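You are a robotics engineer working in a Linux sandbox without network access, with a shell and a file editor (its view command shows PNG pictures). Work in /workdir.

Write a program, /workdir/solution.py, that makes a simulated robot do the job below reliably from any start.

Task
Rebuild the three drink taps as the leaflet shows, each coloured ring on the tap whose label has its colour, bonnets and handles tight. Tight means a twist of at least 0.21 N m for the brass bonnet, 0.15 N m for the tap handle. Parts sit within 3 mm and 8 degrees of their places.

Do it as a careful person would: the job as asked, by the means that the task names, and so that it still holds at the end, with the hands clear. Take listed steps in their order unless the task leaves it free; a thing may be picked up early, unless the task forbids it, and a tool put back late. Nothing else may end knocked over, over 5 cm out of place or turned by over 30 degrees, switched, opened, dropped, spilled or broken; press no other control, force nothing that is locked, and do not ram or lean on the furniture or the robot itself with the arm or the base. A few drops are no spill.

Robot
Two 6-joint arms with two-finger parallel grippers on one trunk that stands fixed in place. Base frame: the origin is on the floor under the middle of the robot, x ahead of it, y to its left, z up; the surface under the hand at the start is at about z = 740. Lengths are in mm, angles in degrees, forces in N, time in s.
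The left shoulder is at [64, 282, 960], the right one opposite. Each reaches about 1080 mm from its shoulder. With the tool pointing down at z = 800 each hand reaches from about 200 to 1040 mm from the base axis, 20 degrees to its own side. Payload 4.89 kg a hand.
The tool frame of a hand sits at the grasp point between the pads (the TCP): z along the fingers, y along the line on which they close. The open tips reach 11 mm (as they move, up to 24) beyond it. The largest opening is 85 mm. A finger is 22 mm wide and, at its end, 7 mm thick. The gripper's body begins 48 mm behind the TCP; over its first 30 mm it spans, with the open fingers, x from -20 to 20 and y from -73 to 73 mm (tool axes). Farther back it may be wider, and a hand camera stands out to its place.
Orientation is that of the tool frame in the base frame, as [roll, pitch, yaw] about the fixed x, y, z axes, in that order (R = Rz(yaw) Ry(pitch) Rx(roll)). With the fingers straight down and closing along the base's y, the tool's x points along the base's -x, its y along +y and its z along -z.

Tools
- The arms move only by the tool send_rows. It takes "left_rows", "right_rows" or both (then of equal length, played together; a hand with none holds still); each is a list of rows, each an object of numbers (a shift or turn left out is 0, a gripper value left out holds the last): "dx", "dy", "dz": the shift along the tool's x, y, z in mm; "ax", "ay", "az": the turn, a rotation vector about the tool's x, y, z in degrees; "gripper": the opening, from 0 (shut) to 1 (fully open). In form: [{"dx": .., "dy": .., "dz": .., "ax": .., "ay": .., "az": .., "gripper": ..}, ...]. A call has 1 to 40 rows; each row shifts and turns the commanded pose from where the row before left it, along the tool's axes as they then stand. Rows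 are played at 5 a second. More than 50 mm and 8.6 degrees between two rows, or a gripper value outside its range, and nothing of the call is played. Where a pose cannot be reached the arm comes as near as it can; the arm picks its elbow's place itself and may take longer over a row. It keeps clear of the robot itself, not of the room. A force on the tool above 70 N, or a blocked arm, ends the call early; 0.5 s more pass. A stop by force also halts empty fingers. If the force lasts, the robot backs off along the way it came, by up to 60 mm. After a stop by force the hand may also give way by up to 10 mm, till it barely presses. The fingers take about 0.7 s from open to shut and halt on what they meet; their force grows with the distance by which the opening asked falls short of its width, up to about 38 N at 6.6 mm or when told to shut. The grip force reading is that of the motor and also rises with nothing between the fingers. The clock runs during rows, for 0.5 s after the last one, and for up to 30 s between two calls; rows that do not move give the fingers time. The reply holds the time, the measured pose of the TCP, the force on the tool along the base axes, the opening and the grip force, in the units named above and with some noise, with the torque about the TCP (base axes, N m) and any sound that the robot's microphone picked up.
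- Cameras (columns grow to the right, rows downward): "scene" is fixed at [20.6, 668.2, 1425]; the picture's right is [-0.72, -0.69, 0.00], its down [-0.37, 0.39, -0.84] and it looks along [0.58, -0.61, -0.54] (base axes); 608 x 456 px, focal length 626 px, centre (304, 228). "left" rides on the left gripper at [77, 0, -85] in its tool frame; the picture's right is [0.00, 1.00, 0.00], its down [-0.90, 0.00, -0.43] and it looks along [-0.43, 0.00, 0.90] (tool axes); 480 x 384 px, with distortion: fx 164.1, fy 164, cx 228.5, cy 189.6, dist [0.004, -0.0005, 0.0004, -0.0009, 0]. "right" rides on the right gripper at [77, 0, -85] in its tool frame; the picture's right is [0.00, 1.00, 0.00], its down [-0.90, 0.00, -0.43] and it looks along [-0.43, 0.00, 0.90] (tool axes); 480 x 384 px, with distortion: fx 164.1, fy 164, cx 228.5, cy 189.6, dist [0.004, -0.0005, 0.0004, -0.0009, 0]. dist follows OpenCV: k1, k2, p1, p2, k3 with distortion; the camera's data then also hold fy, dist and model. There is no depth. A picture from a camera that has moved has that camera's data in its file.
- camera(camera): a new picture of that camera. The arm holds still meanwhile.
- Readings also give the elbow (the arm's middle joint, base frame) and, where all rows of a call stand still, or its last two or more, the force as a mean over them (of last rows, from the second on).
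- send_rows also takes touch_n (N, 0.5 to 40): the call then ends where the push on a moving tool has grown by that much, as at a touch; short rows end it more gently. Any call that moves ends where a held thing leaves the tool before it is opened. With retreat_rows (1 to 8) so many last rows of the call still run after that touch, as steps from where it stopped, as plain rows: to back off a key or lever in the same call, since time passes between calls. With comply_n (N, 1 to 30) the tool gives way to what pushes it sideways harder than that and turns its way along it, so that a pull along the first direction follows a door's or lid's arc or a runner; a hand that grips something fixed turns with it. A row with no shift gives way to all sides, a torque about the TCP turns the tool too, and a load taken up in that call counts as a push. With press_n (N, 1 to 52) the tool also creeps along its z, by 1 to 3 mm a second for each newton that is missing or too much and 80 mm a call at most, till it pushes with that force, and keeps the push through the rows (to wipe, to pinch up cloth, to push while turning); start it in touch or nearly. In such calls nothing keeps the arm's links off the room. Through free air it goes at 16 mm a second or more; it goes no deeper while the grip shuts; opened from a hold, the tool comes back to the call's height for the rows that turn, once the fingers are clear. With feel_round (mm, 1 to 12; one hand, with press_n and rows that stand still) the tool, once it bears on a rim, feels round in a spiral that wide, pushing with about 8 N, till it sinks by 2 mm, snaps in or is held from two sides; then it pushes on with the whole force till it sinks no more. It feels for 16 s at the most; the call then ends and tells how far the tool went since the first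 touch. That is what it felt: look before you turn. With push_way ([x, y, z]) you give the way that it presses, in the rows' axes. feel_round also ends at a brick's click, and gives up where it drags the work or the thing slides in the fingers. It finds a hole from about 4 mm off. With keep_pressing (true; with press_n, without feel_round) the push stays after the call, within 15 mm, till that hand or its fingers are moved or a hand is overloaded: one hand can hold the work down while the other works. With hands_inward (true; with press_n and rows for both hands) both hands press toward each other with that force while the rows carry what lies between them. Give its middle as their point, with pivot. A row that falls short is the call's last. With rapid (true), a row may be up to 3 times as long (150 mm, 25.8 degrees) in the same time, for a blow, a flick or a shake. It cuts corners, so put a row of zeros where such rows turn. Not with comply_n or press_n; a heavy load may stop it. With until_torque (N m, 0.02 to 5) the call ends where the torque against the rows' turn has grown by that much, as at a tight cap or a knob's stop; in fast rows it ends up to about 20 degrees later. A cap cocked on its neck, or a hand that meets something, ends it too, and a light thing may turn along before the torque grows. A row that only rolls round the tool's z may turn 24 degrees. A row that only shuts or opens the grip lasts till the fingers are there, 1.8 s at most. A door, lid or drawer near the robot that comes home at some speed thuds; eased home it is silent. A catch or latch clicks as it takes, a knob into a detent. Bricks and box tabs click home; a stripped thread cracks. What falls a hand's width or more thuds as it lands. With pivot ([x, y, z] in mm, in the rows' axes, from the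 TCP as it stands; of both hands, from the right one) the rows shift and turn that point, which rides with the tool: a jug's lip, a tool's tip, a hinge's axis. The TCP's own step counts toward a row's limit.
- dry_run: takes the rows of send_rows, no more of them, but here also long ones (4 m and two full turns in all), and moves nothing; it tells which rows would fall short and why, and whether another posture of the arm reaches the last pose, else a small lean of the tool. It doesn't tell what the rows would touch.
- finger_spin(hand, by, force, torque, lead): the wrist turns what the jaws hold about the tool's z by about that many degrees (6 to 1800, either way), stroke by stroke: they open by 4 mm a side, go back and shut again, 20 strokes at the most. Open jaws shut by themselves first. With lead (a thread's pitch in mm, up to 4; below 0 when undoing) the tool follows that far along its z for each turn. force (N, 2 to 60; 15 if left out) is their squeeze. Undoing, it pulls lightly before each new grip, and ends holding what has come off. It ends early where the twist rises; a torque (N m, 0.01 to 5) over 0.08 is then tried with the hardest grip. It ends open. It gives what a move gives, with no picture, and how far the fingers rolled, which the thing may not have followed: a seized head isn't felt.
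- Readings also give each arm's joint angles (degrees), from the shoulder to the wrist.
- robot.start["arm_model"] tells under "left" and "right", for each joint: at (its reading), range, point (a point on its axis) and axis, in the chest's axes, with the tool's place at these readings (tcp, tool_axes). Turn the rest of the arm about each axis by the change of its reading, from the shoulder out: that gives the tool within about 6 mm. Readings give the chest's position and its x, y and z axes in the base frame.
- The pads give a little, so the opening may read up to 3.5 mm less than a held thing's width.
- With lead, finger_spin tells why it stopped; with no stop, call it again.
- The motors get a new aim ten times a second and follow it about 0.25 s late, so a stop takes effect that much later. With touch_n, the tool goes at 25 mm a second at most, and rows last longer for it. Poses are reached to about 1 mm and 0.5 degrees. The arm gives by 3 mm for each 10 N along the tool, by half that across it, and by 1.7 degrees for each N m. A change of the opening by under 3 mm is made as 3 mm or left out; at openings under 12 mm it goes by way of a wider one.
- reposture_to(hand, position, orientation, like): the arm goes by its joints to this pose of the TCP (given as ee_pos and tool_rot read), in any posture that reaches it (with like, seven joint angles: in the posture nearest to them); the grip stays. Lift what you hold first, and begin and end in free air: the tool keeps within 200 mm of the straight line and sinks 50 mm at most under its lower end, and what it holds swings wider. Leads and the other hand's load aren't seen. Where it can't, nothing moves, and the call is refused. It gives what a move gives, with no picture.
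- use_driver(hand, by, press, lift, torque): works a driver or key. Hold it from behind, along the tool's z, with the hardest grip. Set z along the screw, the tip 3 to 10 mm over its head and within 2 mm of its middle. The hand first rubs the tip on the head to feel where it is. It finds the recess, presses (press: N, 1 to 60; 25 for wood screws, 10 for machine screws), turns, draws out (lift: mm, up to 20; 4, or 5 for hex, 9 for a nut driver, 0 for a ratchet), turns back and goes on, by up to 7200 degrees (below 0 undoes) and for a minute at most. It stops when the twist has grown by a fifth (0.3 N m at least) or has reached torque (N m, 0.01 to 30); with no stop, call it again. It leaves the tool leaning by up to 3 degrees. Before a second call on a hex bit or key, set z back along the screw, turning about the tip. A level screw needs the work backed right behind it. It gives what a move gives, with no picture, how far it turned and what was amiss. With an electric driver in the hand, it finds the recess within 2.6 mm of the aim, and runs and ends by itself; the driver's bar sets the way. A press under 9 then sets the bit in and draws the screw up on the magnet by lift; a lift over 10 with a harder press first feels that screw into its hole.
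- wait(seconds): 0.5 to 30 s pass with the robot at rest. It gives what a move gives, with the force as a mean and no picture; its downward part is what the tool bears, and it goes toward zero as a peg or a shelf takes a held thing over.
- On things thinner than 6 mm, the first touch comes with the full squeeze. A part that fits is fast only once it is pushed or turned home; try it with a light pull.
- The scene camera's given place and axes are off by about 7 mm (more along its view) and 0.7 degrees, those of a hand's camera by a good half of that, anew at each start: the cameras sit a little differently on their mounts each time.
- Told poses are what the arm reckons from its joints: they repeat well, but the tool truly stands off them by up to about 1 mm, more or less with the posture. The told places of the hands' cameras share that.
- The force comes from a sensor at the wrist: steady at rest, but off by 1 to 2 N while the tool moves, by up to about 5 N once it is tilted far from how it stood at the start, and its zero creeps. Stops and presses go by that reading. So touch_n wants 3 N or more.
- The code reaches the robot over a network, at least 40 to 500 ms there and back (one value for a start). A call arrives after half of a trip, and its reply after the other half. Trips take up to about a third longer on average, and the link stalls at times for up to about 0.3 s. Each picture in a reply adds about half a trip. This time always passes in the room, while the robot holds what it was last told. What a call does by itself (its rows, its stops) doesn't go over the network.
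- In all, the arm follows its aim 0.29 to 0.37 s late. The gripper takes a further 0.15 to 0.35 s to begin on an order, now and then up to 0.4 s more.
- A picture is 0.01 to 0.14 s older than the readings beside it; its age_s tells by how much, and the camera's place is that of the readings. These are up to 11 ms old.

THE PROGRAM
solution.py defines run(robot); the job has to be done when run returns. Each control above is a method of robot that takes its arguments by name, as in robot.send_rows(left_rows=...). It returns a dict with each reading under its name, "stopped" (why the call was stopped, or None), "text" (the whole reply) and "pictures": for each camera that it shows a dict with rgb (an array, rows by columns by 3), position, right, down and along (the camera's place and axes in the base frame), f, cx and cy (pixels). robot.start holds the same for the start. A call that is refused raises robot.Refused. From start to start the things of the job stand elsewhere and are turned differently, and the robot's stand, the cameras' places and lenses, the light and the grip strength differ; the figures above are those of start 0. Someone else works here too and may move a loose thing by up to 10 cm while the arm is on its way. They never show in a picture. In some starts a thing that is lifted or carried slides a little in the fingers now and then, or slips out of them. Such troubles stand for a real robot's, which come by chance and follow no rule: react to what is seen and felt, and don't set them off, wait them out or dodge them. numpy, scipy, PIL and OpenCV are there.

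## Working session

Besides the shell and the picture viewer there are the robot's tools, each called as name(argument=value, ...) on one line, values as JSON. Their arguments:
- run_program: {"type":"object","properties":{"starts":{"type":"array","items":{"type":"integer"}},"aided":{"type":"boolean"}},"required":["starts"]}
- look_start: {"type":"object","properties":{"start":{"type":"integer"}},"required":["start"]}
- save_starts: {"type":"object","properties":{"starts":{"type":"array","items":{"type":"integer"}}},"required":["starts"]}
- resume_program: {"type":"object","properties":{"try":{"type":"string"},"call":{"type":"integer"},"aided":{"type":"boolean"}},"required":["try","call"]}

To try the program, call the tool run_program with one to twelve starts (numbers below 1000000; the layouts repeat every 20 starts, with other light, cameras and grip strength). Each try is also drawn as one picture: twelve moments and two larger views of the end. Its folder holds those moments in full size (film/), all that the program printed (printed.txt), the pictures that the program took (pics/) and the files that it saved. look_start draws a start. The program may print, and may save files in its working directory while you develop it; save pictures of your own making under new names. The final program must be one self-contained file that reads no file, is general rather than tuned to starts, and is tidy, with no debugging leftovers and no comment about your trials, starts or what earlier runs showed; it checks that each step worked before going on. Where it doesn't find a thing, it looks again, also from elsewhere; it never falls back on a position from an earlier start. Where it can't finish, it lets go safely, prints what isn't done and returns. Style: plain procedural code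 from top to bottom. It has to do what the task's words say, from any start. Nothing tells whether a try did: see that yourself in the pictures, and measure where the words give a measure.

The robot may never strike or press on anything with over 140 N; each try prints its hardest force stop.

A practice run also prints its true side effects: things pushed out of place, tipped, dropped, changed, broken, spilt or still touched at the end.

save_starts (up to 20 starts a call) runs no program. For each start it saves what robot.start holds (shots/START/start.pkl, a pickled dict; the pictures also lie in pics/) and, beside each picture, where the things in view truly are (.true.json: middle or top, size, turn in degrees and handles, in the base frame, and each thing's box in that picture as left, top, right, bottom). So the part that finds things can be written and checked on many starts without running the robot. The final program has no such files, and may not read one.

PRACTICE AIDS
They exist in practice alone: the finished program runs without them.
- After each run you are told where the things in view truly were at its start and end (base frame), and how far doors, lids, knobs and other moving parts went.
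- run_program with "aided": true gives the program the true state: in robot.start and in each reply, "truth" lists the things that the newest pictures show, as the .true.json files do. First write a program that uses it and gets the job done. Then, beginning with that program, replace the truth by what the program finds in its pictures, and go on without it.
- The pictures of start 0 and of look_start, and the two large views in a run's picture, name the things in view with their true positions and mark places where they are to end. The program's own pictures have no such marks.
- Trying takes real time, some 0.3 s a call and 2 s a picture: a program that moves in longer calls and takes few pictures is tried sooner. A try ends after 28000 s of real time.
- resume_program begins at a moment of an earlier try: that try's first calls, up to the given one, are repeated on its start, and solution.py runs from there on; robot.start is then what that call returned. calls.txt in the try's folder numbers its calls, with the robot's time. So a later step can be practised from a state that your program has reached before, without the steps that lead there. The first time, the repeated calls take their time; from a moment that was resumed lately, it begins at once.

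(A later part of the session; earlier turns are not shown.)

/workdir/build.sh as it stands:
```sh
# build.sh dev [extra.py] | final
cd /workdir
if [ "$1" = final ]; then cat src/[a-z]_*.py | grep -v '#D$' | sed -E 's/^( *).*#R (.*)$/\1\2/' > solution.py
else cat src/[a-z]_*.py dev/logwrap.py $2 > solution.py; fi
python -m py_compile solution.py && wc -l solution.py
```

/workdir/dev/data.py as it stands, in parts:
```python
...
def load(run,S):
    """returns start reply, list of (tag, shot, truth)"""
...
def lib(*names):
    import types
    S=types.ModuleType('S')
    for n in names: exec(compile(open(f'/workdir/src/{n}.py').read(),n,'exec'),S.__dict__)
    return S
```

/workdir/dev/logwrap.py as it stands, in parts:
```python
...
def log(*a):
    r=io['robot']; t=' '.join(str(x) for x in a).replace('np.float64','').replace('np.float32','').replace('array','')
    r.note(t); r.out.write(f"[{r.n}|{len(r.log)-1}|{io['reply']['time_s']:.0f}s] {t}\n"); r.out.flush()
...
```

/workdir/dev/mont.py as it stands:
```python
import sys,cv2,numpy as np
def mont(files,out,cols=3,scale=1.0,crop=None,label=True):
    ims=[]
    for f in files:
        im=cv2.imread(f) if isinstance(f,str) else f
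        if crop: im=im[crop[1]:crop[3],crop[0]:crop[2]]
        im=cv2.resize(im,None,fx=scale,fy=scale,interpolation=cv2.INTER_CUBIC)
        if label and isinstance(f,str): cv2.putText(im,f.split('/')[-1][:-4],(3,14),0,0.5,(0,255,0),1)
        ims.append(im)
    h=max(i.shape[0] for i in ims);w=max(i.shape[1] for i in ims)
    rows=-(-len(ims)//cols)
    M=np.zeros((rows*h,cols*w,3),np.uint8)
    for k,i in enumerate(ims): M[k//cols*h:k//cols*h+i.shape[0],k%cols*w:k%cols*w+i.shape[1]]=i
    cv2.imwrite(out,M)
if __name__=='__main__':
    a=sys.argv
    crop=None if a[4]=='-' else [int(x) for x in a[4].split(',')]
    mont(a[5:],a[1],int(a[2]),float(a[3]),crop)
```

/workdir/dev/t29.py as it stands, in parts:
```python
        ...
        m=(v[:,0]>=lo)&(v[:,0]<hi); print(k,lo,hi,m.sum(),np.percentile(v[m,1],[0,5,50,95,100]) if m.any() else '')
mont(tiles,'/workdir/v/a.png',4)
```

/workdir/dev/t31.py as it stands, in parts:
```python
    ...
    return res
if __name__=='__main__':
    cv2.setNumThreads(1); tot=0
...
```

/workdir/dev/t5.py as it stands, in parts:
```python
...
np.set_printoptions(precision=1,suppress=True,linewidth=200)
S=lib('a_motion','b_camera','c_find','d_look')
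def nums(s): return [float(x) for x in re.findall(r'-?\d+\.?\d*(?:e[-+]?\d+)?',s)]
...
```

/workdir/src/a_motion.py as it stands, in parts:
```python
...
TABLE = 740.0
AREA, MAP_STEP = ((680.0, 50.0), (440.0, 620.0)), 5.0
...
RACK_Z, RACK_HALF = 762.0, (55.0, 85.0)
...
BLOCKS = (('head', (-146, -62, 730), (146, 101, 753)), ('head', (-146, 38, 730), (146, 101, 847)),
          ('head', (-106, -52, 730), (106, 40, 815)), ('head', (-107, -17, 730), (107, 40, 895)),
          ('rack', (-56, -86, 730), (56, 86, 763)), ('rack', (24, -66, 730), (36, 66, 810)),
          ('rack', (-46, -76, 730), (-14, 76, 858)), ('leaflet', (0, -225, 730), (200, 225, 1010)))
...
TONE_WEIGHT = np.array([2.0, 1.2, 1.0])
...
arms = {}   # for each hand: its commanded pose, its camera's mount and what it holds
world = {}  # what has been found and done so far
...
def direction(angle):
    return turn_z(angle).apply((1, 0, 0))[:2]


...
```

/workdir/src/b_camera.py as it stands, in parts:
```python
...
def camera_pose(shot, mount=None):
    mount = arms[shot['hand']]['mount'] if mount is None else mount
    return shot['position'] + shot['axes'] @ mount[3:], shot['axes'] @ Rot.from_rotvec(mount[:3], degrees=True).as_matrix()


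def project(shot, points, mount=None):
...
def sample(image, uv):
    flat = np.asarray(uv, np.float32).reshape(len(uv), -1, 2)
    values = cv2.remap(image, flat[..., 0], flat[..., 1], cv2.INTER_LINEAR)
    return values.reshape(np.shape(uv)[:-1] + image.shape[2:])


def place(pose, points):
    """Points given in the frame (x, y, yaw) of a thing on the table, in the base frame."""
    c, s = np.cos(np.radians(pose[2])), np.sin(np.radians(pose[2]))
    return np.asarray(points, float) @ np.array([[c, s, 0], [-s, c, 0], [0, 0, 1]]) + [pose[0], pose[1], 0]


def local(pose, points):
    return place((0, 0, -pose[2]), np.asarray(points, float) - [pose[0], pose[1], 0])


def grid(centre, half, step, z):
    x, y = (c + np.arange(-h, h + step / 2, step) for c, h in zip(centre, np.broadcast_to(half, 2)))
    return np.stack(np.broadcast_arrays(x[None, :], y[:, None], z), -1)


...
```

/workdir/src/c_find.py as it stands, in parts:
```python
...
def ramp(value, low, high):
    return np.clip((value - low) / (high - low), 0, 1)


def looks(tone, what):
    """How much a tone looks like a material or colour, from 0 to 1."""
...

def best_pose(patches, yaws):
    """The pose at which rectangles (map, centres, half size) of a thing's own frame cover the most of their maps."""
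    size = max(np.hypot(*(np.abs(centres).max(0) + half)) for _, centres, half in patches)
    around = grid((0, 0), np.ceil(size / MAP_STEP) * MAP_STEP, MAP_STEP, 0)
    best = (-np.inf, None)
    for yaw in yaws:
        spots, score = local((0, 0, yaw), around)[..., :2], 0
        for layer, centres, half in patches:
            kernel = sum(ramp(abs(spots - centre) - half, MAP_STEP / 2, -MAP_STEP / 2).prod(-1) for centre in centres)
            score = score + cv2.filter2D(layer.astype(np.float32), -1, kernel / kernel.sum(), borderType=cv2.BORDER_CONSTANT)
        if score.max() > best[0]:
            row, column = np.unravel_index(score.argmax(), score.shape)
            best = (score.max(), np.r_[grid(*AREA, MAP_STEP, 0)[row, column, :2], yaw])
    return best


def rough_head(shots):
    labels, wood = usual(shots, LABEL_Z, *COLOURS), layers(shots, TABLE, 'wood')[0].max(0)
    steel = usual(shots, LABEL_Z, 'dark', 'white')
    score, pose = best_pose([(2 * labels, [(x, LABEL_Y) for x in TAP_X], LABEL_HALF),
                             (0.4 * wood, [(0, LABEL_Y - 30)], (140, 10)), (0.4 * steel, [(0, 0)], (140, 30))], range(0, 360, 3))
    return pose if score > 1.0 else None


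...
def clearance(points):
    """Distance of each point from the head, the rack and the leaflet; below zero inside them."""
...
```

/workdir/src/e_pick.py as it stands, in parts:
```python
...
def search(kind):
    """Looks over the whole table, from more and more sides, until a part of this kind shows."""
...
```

run_program(starts=[400,401,402,403,405,406], aided=true)

```text
start 400: the program ran to its end; ended at 432 s after 218 calls; force stops 0; side effects: none; picture: runs/038_start400/film.png
truly, at the start (base frame, mm): tap head middle [653.0, 103.0, 796.0], turned -86.0 degrees; tap lever middle [584.0, 330.0, 777.0], turned -81.0 degrees; nylon bush middle [580.0, -323.0, 744.0], turned -110.0 degrees; blue ring middle [441.0, 145.0, 747.0], turned 56.0 degrees; tap lever middle [643.0, 340.0, 777.0], turned -81.0 degrees; nylon bush middle [714.0, -236.0, 744.0], turned 24.0 degrees; red ring middle [688.0, -85.0, 747.0], turned -43.0 degrees; tap lever middle [703.0, 349.0, 777.0], turned -81.0 degrees; nylon bush middle [530.0, 78.0, 744.0], turned -54.0 degrees; yellow ring middle [598.0, -109.0, 747.0], turned 36.0 degrees; brass bonnet middle [529.0, -66.0, 750.0], turned -173.0 degrees; tap handle middle [575.0, 389.0, 810.0], turned 99.0 degrees; brass bonnet middle [720.0, -292.0, 750.0], turned 48.0 degrees; tap handle middle [634.0, 399.0, 810.0], turned 99.0 degrees; brass bonnet middle [542.0, -137.0, 750.0], turned -3.0 degrees; tap handle middle [693.0, 409.0, 810.0], turned 99.0 degrees
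truly, at the end (base frame, mm): tap head middle [653.0, 103.0, 796.0], turned -86.0 degrees; tap lever middle [454.0, 0.0, 746.0], turned 143.0 degrees; nylon bush middle [580.0, -323.0, 744.0], turned -110.0 degrees; blue ring middle [445.0, 150.0, 747.0], turned 59.0 degrees; tap lever middle [572.0, -215.0, 746.0], turned 132.0 degrees; nylon bush middle [714.0, -236.0, 744.0], turned 24.0 degrees; red ring middle [688.0, -85.0, 747.0], turned -43.0 degrees; tap lever middle [480.0, 0.0, 746.0], turned -26.0 degrees; nylon bush middle [536.0, 73.0, 744.0], turned -53.0 degrees; yellow ring middle [598.0, -109.0, 747.0], turned 36.0 degrees; brass bonnet middle [529.0, -66.0, 750.0], turned -173.0 degrees; tap handle middle [449.0, 217.0, 753.0], turned -115.0 degrees; brass bonnet middle [720.0, -292.0, 750.0], turned 48.0 degrees; tap handle middle [479.0, 65.0, 753.0], turned -70.0 degrees; brass bonnet middle [542.0, -137.0, 750.0], turned -3.0 degrees; tap handle middle [424.0, 126.0, 753.0], turned 31.0 degrees

start 401: the program ran to its end; ended at 397 s after 219 calls; force stops 0; side effects: none; picture: runs/038_start401/film.png
truly, at the start (base frame, mm): tap head middle [584.0, 62.0, 796.0], turned -13.0 degrees; tap lever middle [675.0, 244.0, 777.0], turned -74.0 degrees; nylon bush middle [823.0, 7.0, 744.0], turned 172.0 degrees; blue ring middle [594.0, -376.0, 747.0], turned -20.0 degrees; tap lever middle [732.0, 261.0, 777.0], turned -74.0 degrees; nylon bush middle [771.0, -279.0, 744.0], turned 47.0 degrees; red ring middle [557.0, -227.0, 747.0], turned -128.0 degrees; tap lever middle [790.0, 278.0, 777.0], turned -74.0 degrees; nylon bush middle [717.0, -239.0, 744.0], turned 24.0 degrees; yellow ring middle [584.0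, -110.0, 747.0], turned 57.0 degrees; brass bonnet middle [501.0, -303.0, 750.0], turned -174.0 degrees; tap handle middle [658.0, 302.0, 810.0], turned 106.0 degrees; brass bonnet middle [721.0, -102.0, 750.0], turned 36.0 degrees; tap handle middle [716.0, 319.0, 810.0], turned 106.0 degrees; brass bonnet middle [805.0, -87.0, 750.0], turned 65.0 degrees; tap handle middle [773.0, 335.0, 810.0], turned 106.0 degrees
truly, at the end (base frame, mm): tap head middle [584.0, 62.0, 796.0], turned -13.0 degrees; blue ring middle [594.0, -376.0, 747.0], turned -20.0 degrees; tap lever middle [673.0, -47.0, 754.0], turned 179.0 degrees; tap handle middle [404.0, 94.0, 758.0], turned 22.0 degrees; tap handle middle [203.0, 26.0, 59.0], turned 170.0 degrees

start 402: the program ran to its end; ended at 394 s after 219 calls; force stops 0; side effects: none; picture: runs/038_start402/film.png
truly, at the start (base frame, mm): tap head middle [635.0, -20.0, 796.0], turned -78.0 degrees; tap lever middle [622.0, 332.0, 777.0], turned -122.0 degrees; nylon bush middle [473.0, 204.0, 744.0], turned -179.0 degrees; blue ring middle [479.0, 29.0, 747.0], turned 59.0 degrees; tap lever middle [673.0, 300.0, 777.0], turned -122.0 degrees; nylon bush middle [700.0, -319.0, 744.0], turned -59.0 degrees; red ring middle [523.0, -288.0, 747.0], turned 30.0 degrees; tap lever middle [724.0, 268.0, 777.0], turned -122.0 degrees; nylon bush middle [631.0, -259.0, 744.0], turned -102.0 degrees; yellow ring middle [735.0, -217.0, 747.0], turned 78.0 degrees; brass bonnet middle [377.0, -8.0, 750.0], turned -176.0 degrees; tap handle middle [655.0, 383.0, 810.0], turned 58.0 degrees; brass bonnet middle [478.0, -129.0, 750.0], turned 6.0 degrees; tap handle middle [705.0, 351.0, 810.0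], turned 58.0 degrees; brass bonnet middle [379.0, -89.0, 750.0], turned 178.0 degrees; tap handle middle [756.0, 319.0, 810.0], turned 58.0 degrees
truly, at the end (base frame, mm): tap head middle [635.0, -20.0, 796.0], turned -78.0 degrees; tap lever middle [607.0, 152.0, 746.0], turned -109.0 degrees; nylon bush middle [473.0, 204.0, 744.0], turned -179.0 degrees; blue ring middle [472.0, 78.0, 747.0], turned -167.0 degrees; tap lever middle [543.0, 158.0, 746.0], turned 68.0 degrees; nylon bush middle [700.0, -319.0, 744.0], turned -59.0 degrees; red ring middle [523.0, -288.0, 747.0], turned 30.0 degrees; tap lever middle [393.0, 35.0, 746.0], turned 3.0 degrees; nylon bush middle [631.0, -259.0, 744.0], turned -102.0 degrees; brass bonnet middle [377.0, -8.0, 750.0], turned -176.0 degrees; tap handle middle [515.0, -34.0, 753.0], turned 152.0 degrees; tap handle middle [525.0, 203.0, 786.0], turned 47.0 degrees; tap handle middle [466.0, 350.0, 753.0], turned -16.0 degrees

start 403: the program ran to its end; ended at 389 s after 225 calls; force stops 0; side effects: none; picture: runs/038_start403/film.png
truly, at the start (base frame, mm): tap head middle [493.0, -48.0, 796.0], turned -175.0 degrees; tap lever middle [624.0, 250.0, 777.0], turned -73.0 degrees; nylon bush middle [674.0, 39.0, 744.0], turned 163.0 degrees; blue ring middle [640.0, -283.0, 747.0], turned 84.0 degrees; tap lever middle [681.0, 268.0, 777.0], turned -73.0 degrees; nylon bush middle [724.0, -2.0, 744.0], turned -68.0 degrees; red ring middle [568.0, -284.0, 747.0], turned -140.0 degrees; tap lever middle [739.0, 285.0, 777.0], turned -73.0 degrees; nylon bush middle [713.0, -178.0, 744.0], turned 53.0 degrees; yellow ring middle [690.0, -282.0, 747.0], turned 123.0 degrees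; brass bonnet middle [600.0, -208.0, 750.0], turned -104.0 degrees; tap handle middle [606.0, 308.0, 810.0], turned 107.0 degrees; brass bonnet middle [652.0, -349.0, 750.0], turned -94.0 degrees; tap handle middle [664.0, 325.0, 810.0], turned 107.0 degrees; brass bonnet middle [465.0, -325.0, 750.0], turned 21.0 degrees; tap handle middle [721.0, 343.0, 810.0], turned 107.0 degrees
truly, at the end (base frame, mm): tap head middle [493.0, -48.0, 796.0], turned -175.0 degrees; tap lever middle [626.0, 144.0, 746.0], turned -37.0 degrees; nylon bush middle [674.0, 39.0, 744.0], turned 163.0 degrees; blue ring middle [640.0, -283.0, 747.0], turned 84.0 degrees; tap lever middle [380.0, 262.0, 746.0], turned 130.0 degrees; nylon bush middle [724.0, -2.0, 744.0], turned -68.0 degrees; red ring middle [568.0, -284.0, 747.0], turned -140.0 degrees; tap lever middle [385.0, 205.0, 746.0], turned -76.0 degrees; nylon bush middle [713.0, -178.0, 744.0], turned 53.0 degrees; yellow ring middle [690.0, -282.0, 747.0], turned 123.0 degrees; brass bonnet middle [600.0, -208.0, 750.0], turned -104.0 degrees; tap handle middle [591.0, 181.0, 753.0], turned -69.0 degrees; brass bonnet middle [652.0, -349.0, 750.0], turned -94.0 degrees; tap handle middle [467.0, 270.0, 753.0], turned 36.0 degrees; brass bonnet middle [465.0, -325.0, 750.0], turned 21.0 degrees; tap handle middle [534.0, 227.0, 753.0], turned 110.0 degrees

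start 405: the program ran to its end; ended at 382 s after 213 calls; force stops 0; side effects: none; picture: runs/038_start405/film.png
truly, at the start (base frame, mm): tap head middle [594.0, 61.0, 796.0], turned -92.0 degrees; tap lever middle [600.0, 312.0, 777.0], turned -88.0 degrees; nylon bush middle [374.0, 6.0, 744.0], turned -81.0 degrees; blue ring middle [394.0, -68.0, 747.0], turned 84.0 degrees; tap lever middle [660.0, 314.0, 777.0], turned -88.0 degrees; nylon bush middle [530.0, -136.0, 744.0], turned 149.0 degrees; red ring middle [620.0, -192.0, 747.0], turned 149.0 degrees; tap lever middle [720.0, 315.0, 777.0], turned -88.0 degrees; nylon bush middle [742.0, -15.0, 744.0], turned 49.0 degrees; yellow ring middle [727.0, -386.0, 747.0], turned 100.0 degrees; brass bonnet middle [384.0, -301.0, 750.0], turned 53.0 degrees; tap handle middle [598.0, 372.0, 810.0], turned 92.0 degrees; brass bonnet middle [441.0, 17.0, 750.0], turned -97.0 degrees; tap handle middle [658.0, 374.0, 810.0], turned 92.0 degrees; brass bonnet middle [722.0, -283.0, 750.0], turned -159.0 degrees; tap handle middle [718.0, 375.0, 810.0], turned 92.0 degrees
truly, at the end (base frame, mm): tap head middle [594.0, 61.0, 796.0], turned -92.0 degrees; tap lever middle [512.0, -167.0, 746.0], turned -38.0 degrees; nylon bush middle [374.0, 6.0, 744.0], turned -81.0 degrees; blue ring middle [394.0, -68.0, 747.0], turned 84.0 degrees; tap lever middle [413.0, 2.0, 746.0], turned -20.0 degrees; nylon bush middle [530.0, -136.0, 744.0], turned 149.0 degrees; red ring middle [620.0, -192.0, 747.0], turned 149.0 degrees; tap lever middle [463.0, 371.0, 746.0], turned -6.0 degrees; nylon bush middle [742.0, -15.0, 744.0], turned 49.0 degrees; yellow ring middle [727.0, -386.0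, 747.0], turned 100.0 degrees; brass bonnet middle [384.0, -301.0, 750.0], turned 53.0 degrees; tap handle middle [409.0, -120.0, 753.0], turned -21.0 degrees; brass bonnet middle [441.0, 16.0, 750.0], turned -97.0 degrees; tap handle middle [459.0, 273.0, 786.0], turned 8.0 degrees; brass bonnet middle [722.0, -283.0, 750.0], turned -159.0 degrees; tap handle middle [396.0, 292.0, 786.0], turned -12.0 degrees

start 406: the program ran to its end; ended at 387 s after 219 calls; force stops 0; side effects: none; picture: runs/038_start406/film.png
truly, at the start (base frame, mm): tap head middle [647.0, -12.0, 796.0], turned -103.0 degrees; tap lever middle [562.0, 229.0, 777.0], turned -69.0 degrees; nylon bush middle [735.0, -216.0, 744.0], turned 95.0 degrees; blue ring middle [471.0, -267.0, 747.0], turned 113.0 degrees; tap lever middle [618.0, 250.0, 777.0], turned -69.0 degrees; nylon bush middle [389.0, -158.0, 744.0], turned -107.0 degrees; red ring middle [480.0, -72.0, 747.0], turned 61.0 degrees; tap lever middle [674.0, 272.0, 777.0], turned -69.0 degrees; nylon bush middle [451.0, -149.0, 744.0], turned 68.0 degrees; yellow ring middle [369.0, -99.0, 747.0], turned -131.0 degrees; brass bonnet middle [648.0, -307.0, 750.0], turned 37.0 degrees; tap handle middle [541.0, 285.0, 810.0], turned 111.0 degrees; brass bonnet middle [665.0, -396.0, 750.0], turned 110.0 degrees; tap handle middle [597.0, 306.0, 810.0], turned 111.0 degrees; brass bonnet middle [557.0, -296.0, 750.0], turned -68.0 degrees; tap handle middle [653.0, 328.0, 810.0], turned 111.0 degrees
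truly, at the end (base frame, mm): tap head middle [647.0, -12.0, 796.0], turned -103.0 degrees; tap lever middle [507.0, 126.0, 746.0], turned -65.0 degrees; nylon bush middle [735.0, -216.0, 744.0], turned 95.0 degrees; blue ring middle [471.0, -267.0, 747.0], turned 113.0 degrees; tap lever middle [425.0, 31.0, 746.0], turned -69.0 degrees; nylon bush middle [389.0, -158.0, 744.0], turned -107.0 degrees; red ring middle [480.0, -72.0, 747.0], turned 61.0 degrees; tap lever middle [441.0, 149.0, 746.0], turned -10.0 degrees; nylon bush middle [451.0, -149.0, 744.0], turned 68.0 degrees; yellow ring middle [366.0, -99.0, 747.0], turned -130.0 degrees; brass bonnet middle [648.0, -307.0, 750.0], turned 37.0 degrees; tap handle middle [485.0, 66.0, 786.0], turned -11.0 degrees; brass bonnet middle [665.0, -396.0, 750.0], turned 110.0 degrees; tap handle middle [391.0, -67.0, 753.0], turned 5.0 degrees; brass bonnet middle [557.0, -296.0, 750.0], turned -68.0 degrees; tap handle middle [498.0, 33.0, 753.0], turned -15.0 degrees
```

```bash
cd /workdir; sh build.sh final; grep -hE "plan|none|ERR|LOST" runs/038*/log.txt | sed -E "s/'box.*//; s/'name': //; s/'size'.*'yaw'/yaw/" | cut -c1-200; cd dev; cat > s2.py <<'E'
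from data import *
S=lib('a_motion','b_camera','c_find','d_look'); S.log=lambda *a:None
ims=[]
for d in sorted(glob.glob('/workdir/runs/038_*')):
    st,out=load(d,S)
    for tag,sh,tr in out:
        if tag and tag.startswith('plan') and sh['tcp'][2]<900:
            t=eval(tag[tag.index('{'):])
            sp=S.grid(t['centre'][:2],55,0.5,747)
            im=S.sample(sh['rgb'],S.project(sh,sp))[::-1,:,::-1].copy()
            cv2.putText(im,f"{d[-3:]} {t['yaw']:.0f} {t['tilt']} z{sh['tcp'][2]:.0f}",(2,12),0,0.45,(0,255,0),1); ims.append(im)
mont(ims,'/workdir/v/a.png',7)
E
python s2.py
```

```text
1149 solution.py
[100|112|180s] plan lever [460. -70.] 842 {'tap lever', 'centre': [481.0, -16.0, 746.0], yaw: -127.0, 'tilt': 94, 'foot_top_z': [737.0, 755.0]}
[125|142|236s] plan lever [ 605. -175.] 842 {'tap lever', 'centre': [572.0, -215.0, 746.0], yaw: 132.0, 'tilt': 94, 'foot_top_z': [734.0, 757.0]}
[147|170|279s] plan lever [465. -85.] 962 {'tap lever', 'centre': [454.0, 0.0, 746.0], yaw: 143.0, 'tilt': 94, 'foot_top_z': [735.0, 757.0]}
[172|200|335s] none
[190|223|370s] plan handle [490. 190.] 878 {'tap handle', 'centre': [449.0, 217.0, 753.0], yaw: -115.0, 'tilt': 87, 'foot_top_z': [730.0, 776.0]}
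[211|250|411s] plan handle [465.  65.] 998 {'tap handle', 'centre': [479.0, 65.0, 753.0], yaw: -70.0, 'tilt': 87, 'foot_top_z': [732.0, 774.0]}
[100|112|159s] plan lever [535. 235.] 842 {'tap lever', 'centre': [409.0, 255.0, 746.0], yaw: -12.0, 'tilt': 94, 'foot_top_z': [734.0, 757.0]}
[125|142|213s] plan lever [535. 235.] 842 {'tap lever', 'centre': [489.0, 287.0, 746.0], yaw: -145.0, 'tilt': 94, 'foot_top_z': [735.0, 757.0]}
[147|170|252s] plan lever [ 650. -115.] 962 {'tap lever', 'centre': [673.0, -47.0, 754.0], yaw: 179.0, 'tilt': 73, 'foot_top_z': [736.0, 772.0]}
[172|200|303s] plan handle [370. 125.] 878 {'tap handle', 'centre': [404.0, 94.0, 758.0], yaw: 22.0, 'tilt': 80, 'foot_top_z': [732.0, 784.0]}
[197|230|353s] none
[214|254|385s] plan handle [370. 150.] 998 {'tap handle', 'centre': [203.0, 26.0, 59.0], yaw: 170.0, 'tilt': 87, 'foot_top_z': [40.0, 78.0]}
[100|112|158s] plan lever [580. 195.] 842 {'tap lever', 'centre': [607.0, 152.0, 746.0], yaw: -109.0, 'tilt': 94, 'foot_top_z': [737.0, 755.0]}
[125|142|208s] plan lever [565. 210.] 842 {'tap lever', 'centre': [543.0, 158.0, 746.0], yaw: 68.0, 'tilt': 94, 'foot_top_z': [737.0, 755.0]}
[147|170|246s] plan lever [475. -40.] 962 {'tap lever', 'centre': [393.0, 35.0, 746.0], yaw: 3.0, 'tilt': 94, 'foot_top_z': [735.0, 757.0]}
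[172|200|300s] plan handle [480. -45.] 878 {'tap handle', 'centre': [515.0, -34.0, 753.0], yaw: 152.0, 'tilt': 87, 'foot_top_z': [732.0, 774.0]}
[197|230|354s] none
[214|253|384s] plan handle [475. 270.] 998 {'tap handle', 'centre': [466.0, 350.0, 753.0], yaw: -16.0, 'tilt': 87, 'foot_top_z': [730.0, 776.0]}
[100|112|146s] plan lever [665. 115.] 842 {'tap lever', 'centre': [626.0, 144.0, 746.0], yaw: -37.0, 'tilt': 94, 'foot_top_z': [737.0, 755.0]}
[125|142|195s] plan lever [450. 205.] 842 {'tap lever', 'centre': [398.0, 209.0, 746.0], yaw: -87.0, 'tilt': 94, 'foot_top_z': [735.0, 757.0]}
[147|170|231s] plan lever [445. 105.] 962 {'tap lever', 'centre': [385.0, 205.0, 746.0], yaw: -76.0, 'tilt': 94, 'foot_top_z': [735.0, 757.0]}
[172|200|281s] plan handle [560. 155.] 878 {'tap handle', 'centre': [591.0, 181.0, 753.0], yaw: -69.0, 'tilt': 87, 'foot_top_z': [736.0, 770.0]}
[197|230|332s] plan handle [515. 250.] 878 {'tap handle', 'centre': [467.0, 270.0, 753.0], yaw: 36.0, 'tilt': 87, 'foot_top_z': [736.0, 770.0]}
[218|257|368s] plan handle [520. 230.] 998 {'tap handle', 'centre': [534.0, 227.0, 753.0], yaw: 110.0, 'tilt': 87, 'foot_top_z': [732.0, 774.0]}
[100|112|162s] plan lever [ 555. -200.] 842 {'tap lever', 'centre': [512.0, -167.0, 746.0], yaw: -38.0, 'tilt': 94, 'foot_top_z': [737.0, 755.0]}
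[125|142|215s] plan lever [435.  85.] 842 {'tap lever', 'centre': [413.0, 2.0, 746.0], yaw: -20.0, 'tilt': 94, 'foot_top_z': [735.0, 756.0]}
[147|170|257s] plan lever [475. 275.] 962 {'tap lever', 'centre': [463.0, 371.0, 746.0], yaw: -6.0, 'tilt': 94, 'foot_top_z': [735.0, 757.0]}
[169|197|298s] plan handle [ 440. -115.] 878 {'tap handle', 'centre': [409.0, -120.0, 753.0], yaw: -21.0, 'tilt': 87, 'foot_top_z': [736.0, 770.0]}
[194|227|348s] none
[211|250|377s] none
[101|113|157s] plan lever [500.  55.] 842 {'tap lever', 'centre': [507.0, 126.0, 746.0], yaw: -65.0, 'tilt': 94, 'foot_top_z': [735.0, 757.0]}
[126|143|208s] plan lever [500.  55.] 842 {'tap lever', 'centre': [425.0, 31.0, 746.0], yaw: -69.0, 'tilt': 94, 'foot_top_z': [736.0, 756.0]}
[148|171|246s] plan lever [470. 185.] 962 {'tap lever', 'centre': [441.0, 149.0, 746.0], yaw: -10.0, 'tilt': 94, 'foot_top_z': [737.0, 755.0]}
[173|201|296s] none
[191|224|327s] plan handle [420. -35.] 878 {'tap handle', 'centre': [391.0, -67.0, 753.0], yaw: 5.0, 'tilt': 87, 'foot_top_z': [730.0, 776.0]}
[212|250|368s] plan handle [500.  55.] 998 {'tap handle', 'centre': [498.0, 33.0, 753.0], yaw: -15.0, 'tilt': 87, 'foot_top_z': [736.0, 770.0]}
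```

View /workdir/v/a.png

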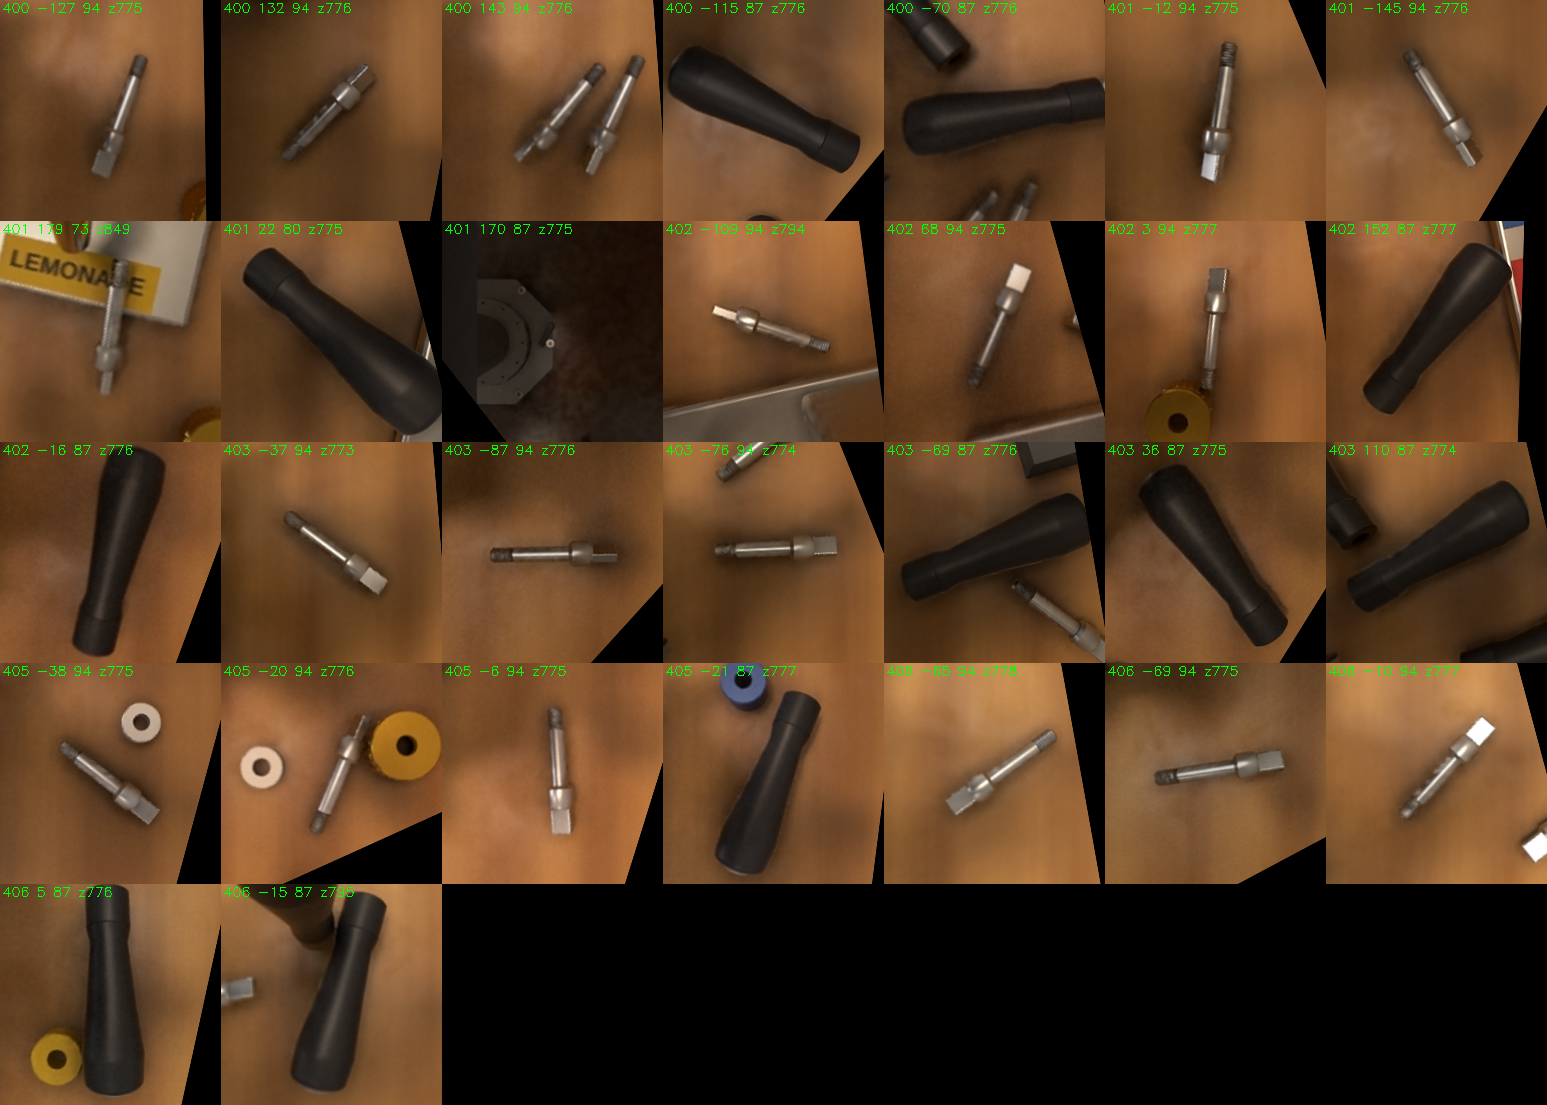

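```bash
cd /workdir; cp -r src src_v2; grep -n "#D\|#R" src/*.py | cut -c1-170; python - <<'E'
import pickle
s=pickle.load(open('/workdir/shots/0/start.pkl','rb'))
print(s['arm_model']['right']['range'],s['arm_model']['right']['point'],s['arm_model']['right']['axis'],s['arm_model']['right']['at'])
E
```

```text
src/c_find.py:221:        log('plan', colour, round(across, 1), round(np.sqrt(spread[1] / spread[0]), 2), round(roundness, 2), inside.sum())  #D
src/c_find.py:235:    log('shade', shape, round(shade - 0.3 * blur, 3), round(shade, 2), round(blur, 2))  #D
src/d_look.py:19:    if stopped: log('travel stopped', stopped, measured(hand)[0])  #D
src/d_look.py:65:        log('missed fit' if share <= 0.57 else 'calibrated' if hand == 'left' else 'right calibrated', pose, share, arm['mount'])  #D
src/d_look.py:85:    log('rough', found)  #D
src/d_look.py:105:    log('parts', world['labels'], [], world['rack'], [(p['kind'], p['at'].round()) for p in world['parts']])  #D
src/d_look.py:114:    log('head', index, round(share, 2), place(pose, (TAP_X[index], 0, 0))[:2] - tap_at(index))  #D
src/d_look.py:129:            log('head again', pose, share)  #D
src/d_look.py:148:        log('rack', pose, round(share, 2))  #D
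src/d_look.py:159:    log('sides', round(levers - handles, 2))  #D
src/e_pick.py:22:        log('ODD width', kind, arms[hand]['width'])  #D
src/e_pick.py:94:    log('room', round(hand_room(xy, hold['take'], yaw, hold['opening']), 1))  #D
src/e_pick.py:107:    log('take touched' if measured(hand)[0][2] > take + 3 else 'down', measured(hand)[0][2] - take)  #D
src/e_pick.py:118:    xy, share = exact_middle(shot, shape, middle[:2])  #R xy = exact_middle(shot, shape, middle[:2])[0]
src/e_pick.py:120:    log('take', hand, kind, part['at'], xy - part['at'], round(yaw), round(score, 2), round(share, 2), colour)  #D
src/e_pick.py:156:        log('glide', count, round(np.hypot(*(poses[count - 1][:2] - xy))))  #D
src/e_pick.py:164:        log('LOST', arm['held'], measured(hand)[0], reading(hand, 'width'))  #D
src/e_pick.py:190:        log('tipped', spot, measured('right')[0], reading('right', 'width'))  #D
src/e_pick.py:217:    log('ODD stray', stray['kind'], stray['at'], round(shot['tcp'][2]), seen)  #D
src/e_pick.py:275:        log('rack near', pose - rack, round(share, 2))  #D
src/f_fit.py:22:        stopped = move('left', (*aim, seat - 5), yaw, step=3, touch_n=4)  #R move('left', (*aim, seat - 5), yaw, step=3, touch_n=4)
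src/f_fit.py:23:        log('lowered', measured('left')[0] - [*aim, seat], reading('left', 'contact_force'), (stopped or '')[:40])  #D
src/f_fit.py:26:            stopped = pressing([{}] * 5, 6, feel_round=radius)  #R pressing([{}] * 5, 6, feel_round=radius)
src/f_fit.py:27:            log('felt', radius, measured('left')[0] - [*aim, seat], reading('left', 'contact_force'), (stopped or '')[:60])  #D
src/f_fit.py:29:            log('ODD lost lowering')  #D
src/f_fit.py:76:    score, middle, _ = part_match(unmasked(shot), (*shot['tcp'][:2], foot), shape, 6)  #R middle = part_match(unmasked(shot), (*shot['tcp'][:2], foot), sh
src/f_fit.py:78:    log('in hand', round(score, 2), round(share, 2), turn_z(-yaw).apply([*(xy - shot['tcp'][:2]), 0])[:2])  #D
src/f_fit.py:110:            log('curve', np.array(twists))  #D
src/f_fit.py:114:    log('curve on', np.array(twists))  #D
src/f_fit.py:124:        log('stroke', count, measured('left')[0] - [*tap_at(index), 0], round(arms['left']['yaw']), reading('left', 'contact_force'), (stopped or '')[:40
src/f_fit.py:126:            log('ODD binds')  #D
src/f_fit.py:129:            log('turned', round(turned + start - arms['left']['yaw']))  #D
src/f_fit.py:132:                log('back', round(nudge(-8.0), 2))  #R nudge(-8.0)
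src/f_fit.py:145:        log('==', kind, index)  #D
src/f_fit.py:154:            log('ODD put back')  #D
src/f_fit.py:192:        import traceback; traceback.print_exc()  #D
[[-170.0, 170.0], [-95.0, 112.0], [0.0, 0.0], [2.0, 164.0], [-66.0, 273.0], [-170.0, 170.0], [-175.0, 175.0]] [[60.0, -420.0, 0.0], [41.1, -283.3, 0.0], [41.1, -283.3, 0.0], [50.6, -414.2, 424.9], [433.2, -361.3, 358.0], [415.8, -235.5, 358.0], [514.9, -221.7, 258.1]] [[0.0, 0.0, 1.0], [-0.1371, 0.9906, 0.0], [0.0, 0.0, 0.0], [-0.1371, 0.9906, 0.0], [0.1371, -0.9906, 0.0], [-0.9906, -0.1371, -0.0011], [0.001, 0.0003, -1.0]] [7.88, -1.15, 0.0, 100.98, 99.89, 89.99, 7.91]
```

```bash
cd /workdir; grep -E "calibrated|parts|rough" runs/038_start400/log.txt | cut -c1-260; python - <<'E'
import re
p='/workdir/src/c_find.py'; s=open(p).read()
old=s[s.index("def best_pose("):s.index("def rough_head(")]
new='''def best_pose(patches, yaws, spots=None):
    """The pose at which rectangles (map, centres, half size) of a thing's own frame cover the most of their maps."""
    spots = grid(*AREA, MAP_STEP, 0) if spots is None else spots
    step = spots[0, 1, 0] - spots[0, 0, 0]
    size = max(np.hypot(*(np.abs(centres).max(0) + half)) for _, centres, half in patches)
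    around = grid((0, 0), np.ceil(size / step) * step, step, 0)
    best = (-np.inf, None)
    for yaw in yaws:
        own, score = local((0, 0, yaw), around)[..., :2], 0
        for layer, centres, half in patches:
            kernel = sum(ramp(abs(own - centre) - half, step / 2, -step / 2).prod(-1) for centre in centres)
            score = score + cv2.filter2D(layer.astype(np.float32), -1, kernel / kernel.sum(), borderType=cv2.BORDER_CONSTANT)
        if score.max() > best[0]:
            best = (score.max(), np.r_[spots.reshape(-1, 3)[score.argmax(), :2], yaw])
    return best


'''
s=s.replace(old,new)
open(p,'w').write(s)
E
cat > dev/s3.py <<'E'
from data import *
import re,time
S=lib('a_motion','b_camera','c_find','d_look'); S.log=lambda *a:None
np.set_printoptions(precision=1,suppress=True,linewidth=200)
exec('''
PROFILE = {'lever': ((-26, 6, 2.5), (-14, 4, 6), (0, 8, 4), (20, 12, 3.7)),
           'handle': ((-37, 9, 10), (-18, 10, 9), (4, 12, 11.5), (30, 14, 13.5))}
def floor(points):
    z = np.full(np.shape(points)[:-1], TABLE)
    for name, low, high in (BLOCKS[0], BLOCKS[4]):
        spots = local(world[name], points)[..., :2]
        z[((spots > low[:2]) & (spots < high[:2])).all(-1)] = high[2] - 1
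    return z
def match_rod(shot, kind, near, span, mode=0):
    profile=PROFILE[kind]
    spots = grid(near, span, span / 70, 0)
    spots[..., 2] = floor(spots) + profile[2][2] + 2
    uv = project(shot, spots)
    tone = sample(shot['tone'], uv)
    if mode==0:
        odd = 1 - np.where(spots[..., 2] > RACK_Z, looks(tone, 'dark'), looks(tone, 'wood'))
    else:
        ground = (cv2.medianBlur(np.clip(tone * 80 + 128, 0, 255).astype(np.uint8), int((30 if kind=='lever' else 80)*35/span)*2+1) - 128.0) / 80
        odd = ramp(np.linalg.norm((tone - ground) * TONE_WEIGHT, axis=2), 0.3, 0.6)
    rays = np.linspace(spots, camera_pose(shot)[0], 24)[:12]
    seen = sample(shot['clear'], uv) * (clearance(rays).min(0) > 0)
    patches = [(odd * seen, [(s, 0)], (length, radius)) for s, length, radius in profile]
    patches += [(-odd * seen + 0.5*(seen-1), [(s, -radius - 4), (s, radius + 4)], (length, 2.5)) for s, length, radius in profile]
    end = -profile[0][0] + profile[0][1] + 4
    patches += [(-odd * seen+ 0.5*(seen-1), [(-end, 0), (end, 0)], (2.5, 4))]
    score, pose = best_pose(patches, range(0, 360, 3 if span < 100 else 8), spots)
    return score / 4, pose, odd*seen
''',S.__dict__)
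def nums(t): return [np.array(x.split(),float) for x in re.findall(r'\[([-\d\. e]+)\]',t)]
def setup(d):
    st,out=load(d,S)
    for l in open(d+'/log.txt'):
        if '] calibrated' in l: S.world['head'],S.arms['left']['mount']=nums(l)[:2]
        if 'right calibrated' in l: S.arms['right']['mount']=nums(l)[1]
        if '] parts' in l: S.world['rack']=nums(l)[0]
        if '] rough' in l: S.world['leaflet']=np.array(eval(re.search(r"'leaflet': \((\[.*?\])",l).group(1)))
    return out
if __name__=='__main__':
  mode=int(sys.argv[1])
  for d in sorted(glob.glob('/workdir/runs/038_*')):
    out=setup(d); line=d[-3:]
    for tag,sh,tr in out:
        if tag and tag.startswith(('plan','far')):
            kind=tag.split()[1]
            if tag.startswith('plan'):
                if sh['tcp'][2]>900: continue
                t=eval(tag[tag.index('{'):]); near=np.array(t['centre'][:2])+[7,-9]; span=70
            else: near=sh['tcp'][:2]-77*S.direction(np.degrees(np.arctan2(-sh['tool'][1,0],-sh['tool'][0,0]))); span=200
            t0=time.time(); sc,pose,odd=S.match_rod(sh,kind,near,span,mode)
            c=[t for t in tr if t['name']=='tap '+kind and t['tilt']>45]
            e=min([np.hypot(*(pose[:2]-t['centre'][:2])) for t in c],default=-1)
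            line+=f" {tag[0]}{kind[0]} {sc:.2f}/{e:.1f}"
    print(line,round(time.time()-t0,1))
E
cd dev; python s3.py 0; python s3.py 1
```

```text
[13|14|23s] rough {'head': ([635., 100., 273.]), 'rack': ([640., 370., 100.]), 'leaflet': ([785.,  10.,   0.])}
[44|46|74s] calibrated [632.97 101.44 273.6 ] 0.7967000589275192 [-0.26  0.35  0.34 -3.71 -1.5  -2.42]
[44|47|74s] rough {'head': ([635., 100., 273.]), 'rack': ([640., 370., 100.]), 'leaflet': ([785.,   5.,   0.])}
[47|53|82s] parts ('blue', 'red', 'yellow') [] [638.85 369.58 279.21] [('bush', ([529.,  78.])), ('blue ring', ([441., 146.])), ('bush', ([ 580., -323.])), ('bonnet', ([ 542., -138.])), ('yellow ring', ([ 598., -110.])), ('bonnet', ([528., -67.])), ('bush', ([
[80|87|137s] right calibrated [633.43 101.69 273.66] 0.7699696663296259 [-0.43  0.09  0.03 -2.21  3.62  1.01]
400 fl 0.71/0.8 fl 0.66/1.0 pl 0.74/1.4 fl 0.64/1.3 fl 0.51/0.5 pl 0.73/1.0 fl 0.76/1.7 fl 0.72/0.8 pl 0.72/1.0 fh 0.53/-1.0 fh 0.53/-1.0 fh 0.90/1.5 fh 0.89/1.9 ph 0.81/0.0 fh 0.92/1.5 fh 0.73/2.3 ph 0.77/2.2 3.2
401 fl 0.72/1.4 fl 0.19/279.0 pl 0.79/1.4 fl 0.77/1.6 fl 0.80/1.8 pl 0.80/1.0 fl 0.52/1.7 fl 0.53/2.5 pl 0.57/1.0 fh 0.71/6.3 fh 0.75/5.3 ph 0.87/4.5 fh 0.52/36.7 fh 0.71/8.4 fh 0.73/5.2 fh 0.71/5.0 ph 0.39/52.5 3.4
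402 fl 0.69/3.6 fl 0.77/1.2 pl 0.76/1.0 fl 0.76/0.2 fl 0.73/2.8 pl 0.74/1.4 fl 0.71/1.5 fl 0.74/8.3 pl 0.61/1.0 fh 0.66/0.8 fh 0.62/1.1 ph 0.84/1.0 fh 0.52/149.5 fh 0.43/233.6 fh 0.84/0.6 fh 0.60/1.6 ph 0.91/0.0 2.5
403 fl 0.68/2.6 fl 0.66/1.3 pl 0.72/0.0 fl 0.59/1.6 fl 0.63/1.6 pl 0.71/0.0 fl 0.76/2.7 fl 0.72/1.4 pl 0.78/0.0 fh 0.72/0.6 fh 0.79/1.0 ph 0.70/3.2 fh 0.87/3.1 fh 0.85/2.3 ph 0.85/1.0 fh 0.90/2.1 fh 0.81/2.7 ph 0.75/1.0 2.8
405 fl 0.74/0.8 fl 0.71/5.0 pl 0.79/0.0 fl 0.80/0.2 fl 0.67/5.6 pl 0.64/2.0 fl 0.77/2.6 fl 0.73/1.4 pl 0.81/1.0 fh 0.88/1.7 fh 0.88/1.9 ph 0.92/1.4 fh 0.42/348.8 fh 0.42/351.6 fh 0.47/394.1 fh 0.45/350.9 0.8
406 fl 0.71/0.9 fl 0.71/1.9 pl 0.78/0.0 fl 0.77/1.3 fl 0.67/9.5 pl 0.75/0.0 fl 0.73/2.2 fl 0.70/1.0 pl 0.77/0.0 fh 0.35/-1.0 fh 0.42/-1.0 fh 0.81/1.0 fh 0.85/1.2 ph 0.79/1.0 fh 0.82/2.8 fh 0.76/1.3 ph 0.78/1.0 2.7
400 fl 0.69/0.8 fl 0.57/1.0 pl 0.76/1.0 fl 0.62/1.3 fl 0.45/1.5 pl 0.73/1.0 fl 0.51/1.7 fl 0.84/0.8 pl 0.81/1.0 fh 0.45/-1.0 fh 0.43/-1.0 fh 0.88/1.5 fh 0.85/1.9 ph 0.82/2.8 fh 0.90/1.5 fh 0.74/2.3 ph 0.81/3.2 3.2
401 fl 0.54/3.6 fl 0.20/265.3 pl 0.79/1.4 fl 0.70/1.6 fl 0.76/1.8 pl 0.80/1.0 fl 0.44/22.2 fl 0.44/20.7 pl 0.57/1.0 fh 0.77/2.4 fh 0.77/5.3 ph 0.71/3.0 fh 0.56/255.5 fh 0.84/1.1 fh 0.83/1.3 fh 0.78/1.6 ph 0.24/36.4 3.3
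402 fl 0.60/3.6 fl 0.64/1.2 pl 0.71/1.0 fl 0.67/2.0 fl 0.65/2.8 pl 0.71/1.4 fl 0.69/1.5 fl 0.59/8.3 pl 0.61/1.0 fh 0.77/0.8 fh 0.66/1.1 ph 0.79/1.4 fh 0.45/241.8 fh 0.47/236.4 fh 0.84/0.6 fh 0.62/1.6 ph 0.89/1.4 3.2
403 fl 0.61/2.6 fl 0.52/1.3 pl 0.64/0.0 fl 0.52/4.1 fl 0.62/4.3 pl 0.70/1.0 fl 0.74/1.5 fl 0.71/3.3 pl 0.75/1.0 fh 0.81/0.6 fh 0.86/1.0 ph 0.77/3.2 fh 0.83/1.1 fh 0.82/2.3 ph 0.85/0.0 fh 0.88/2.1 fh 0.86/3.8 ph 0.85/1.4 3.4
405 fl 0.70/0.8 fl 0.63/5.0 pl 0.76/1.4 fl 0.79/0.2 fl 0.64/6.6 pl 0.64/1.4 fl 0.77/2.6 fl 0.71/1.4 pl 0.83/1.0 fh 0.86/1.7 fh 0.86/1.0 ph 0.87/0.0 fh 0.42/322.0 fh 0.43/399.0 fh 0.46/342.8 fh 0.44/311.1 0.8
406 fl 0.70/0.9 fl 0.52/1.9 pl 0.75/0.0 fl 0.61/1.3 fl 0.68/1.2 pl 0.75/0.0 fl 0.76/2.2 fl 0.66/6.8 pl 0.77/0.0 fh 0.34/-1.0 fh 0.45/-1.0 fh 0.85/1.0 fh 0.92/1.2 ph 0.79/1.4 fh 0.71/2.2 fh 0.76/1.3 ph 0.77/1.0 3.5
```

```bash
cd /workdir/dev; cat > s4.py <<'E'
from s3 import *
ims=[]
for d in sorted(glob.glob('/workdir/runs/038_*')):
    out=setup(d)
    for tag,sh,tr in out:
        if tag and tag.startswith('plan') and sh['tcp'][2]<900:
            kind=tag.split()[1]; t=eval(tag[tag.index('{'):]); near=np.array(t['centre'][:2])+[7,-9]
            sc,pose,odd=S.match_rod(sh,kind,near,70,0)
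            sp=S.place(pose,S.grid((0,0),(55,22),0.5,746 if kind=='lever' else 753))
            im=S.sample(sh['rgb'],S.project(sh,sp))[::-1,:,::-1].copy()
            s=-14 if kind=='lever' else -37
            im[44,::6]=(0,255,0); im[::6,110+2*s]=(0,255,0)
            cv2.putText(im,f"{d[-3:]} {sc:.2f}",(2,12),0,0.4,(0,255,0),1); ims.append(im)
mont(ims,'/workdir/v/a.png',6)
E
python s4.py
```

```text
(no output)
```

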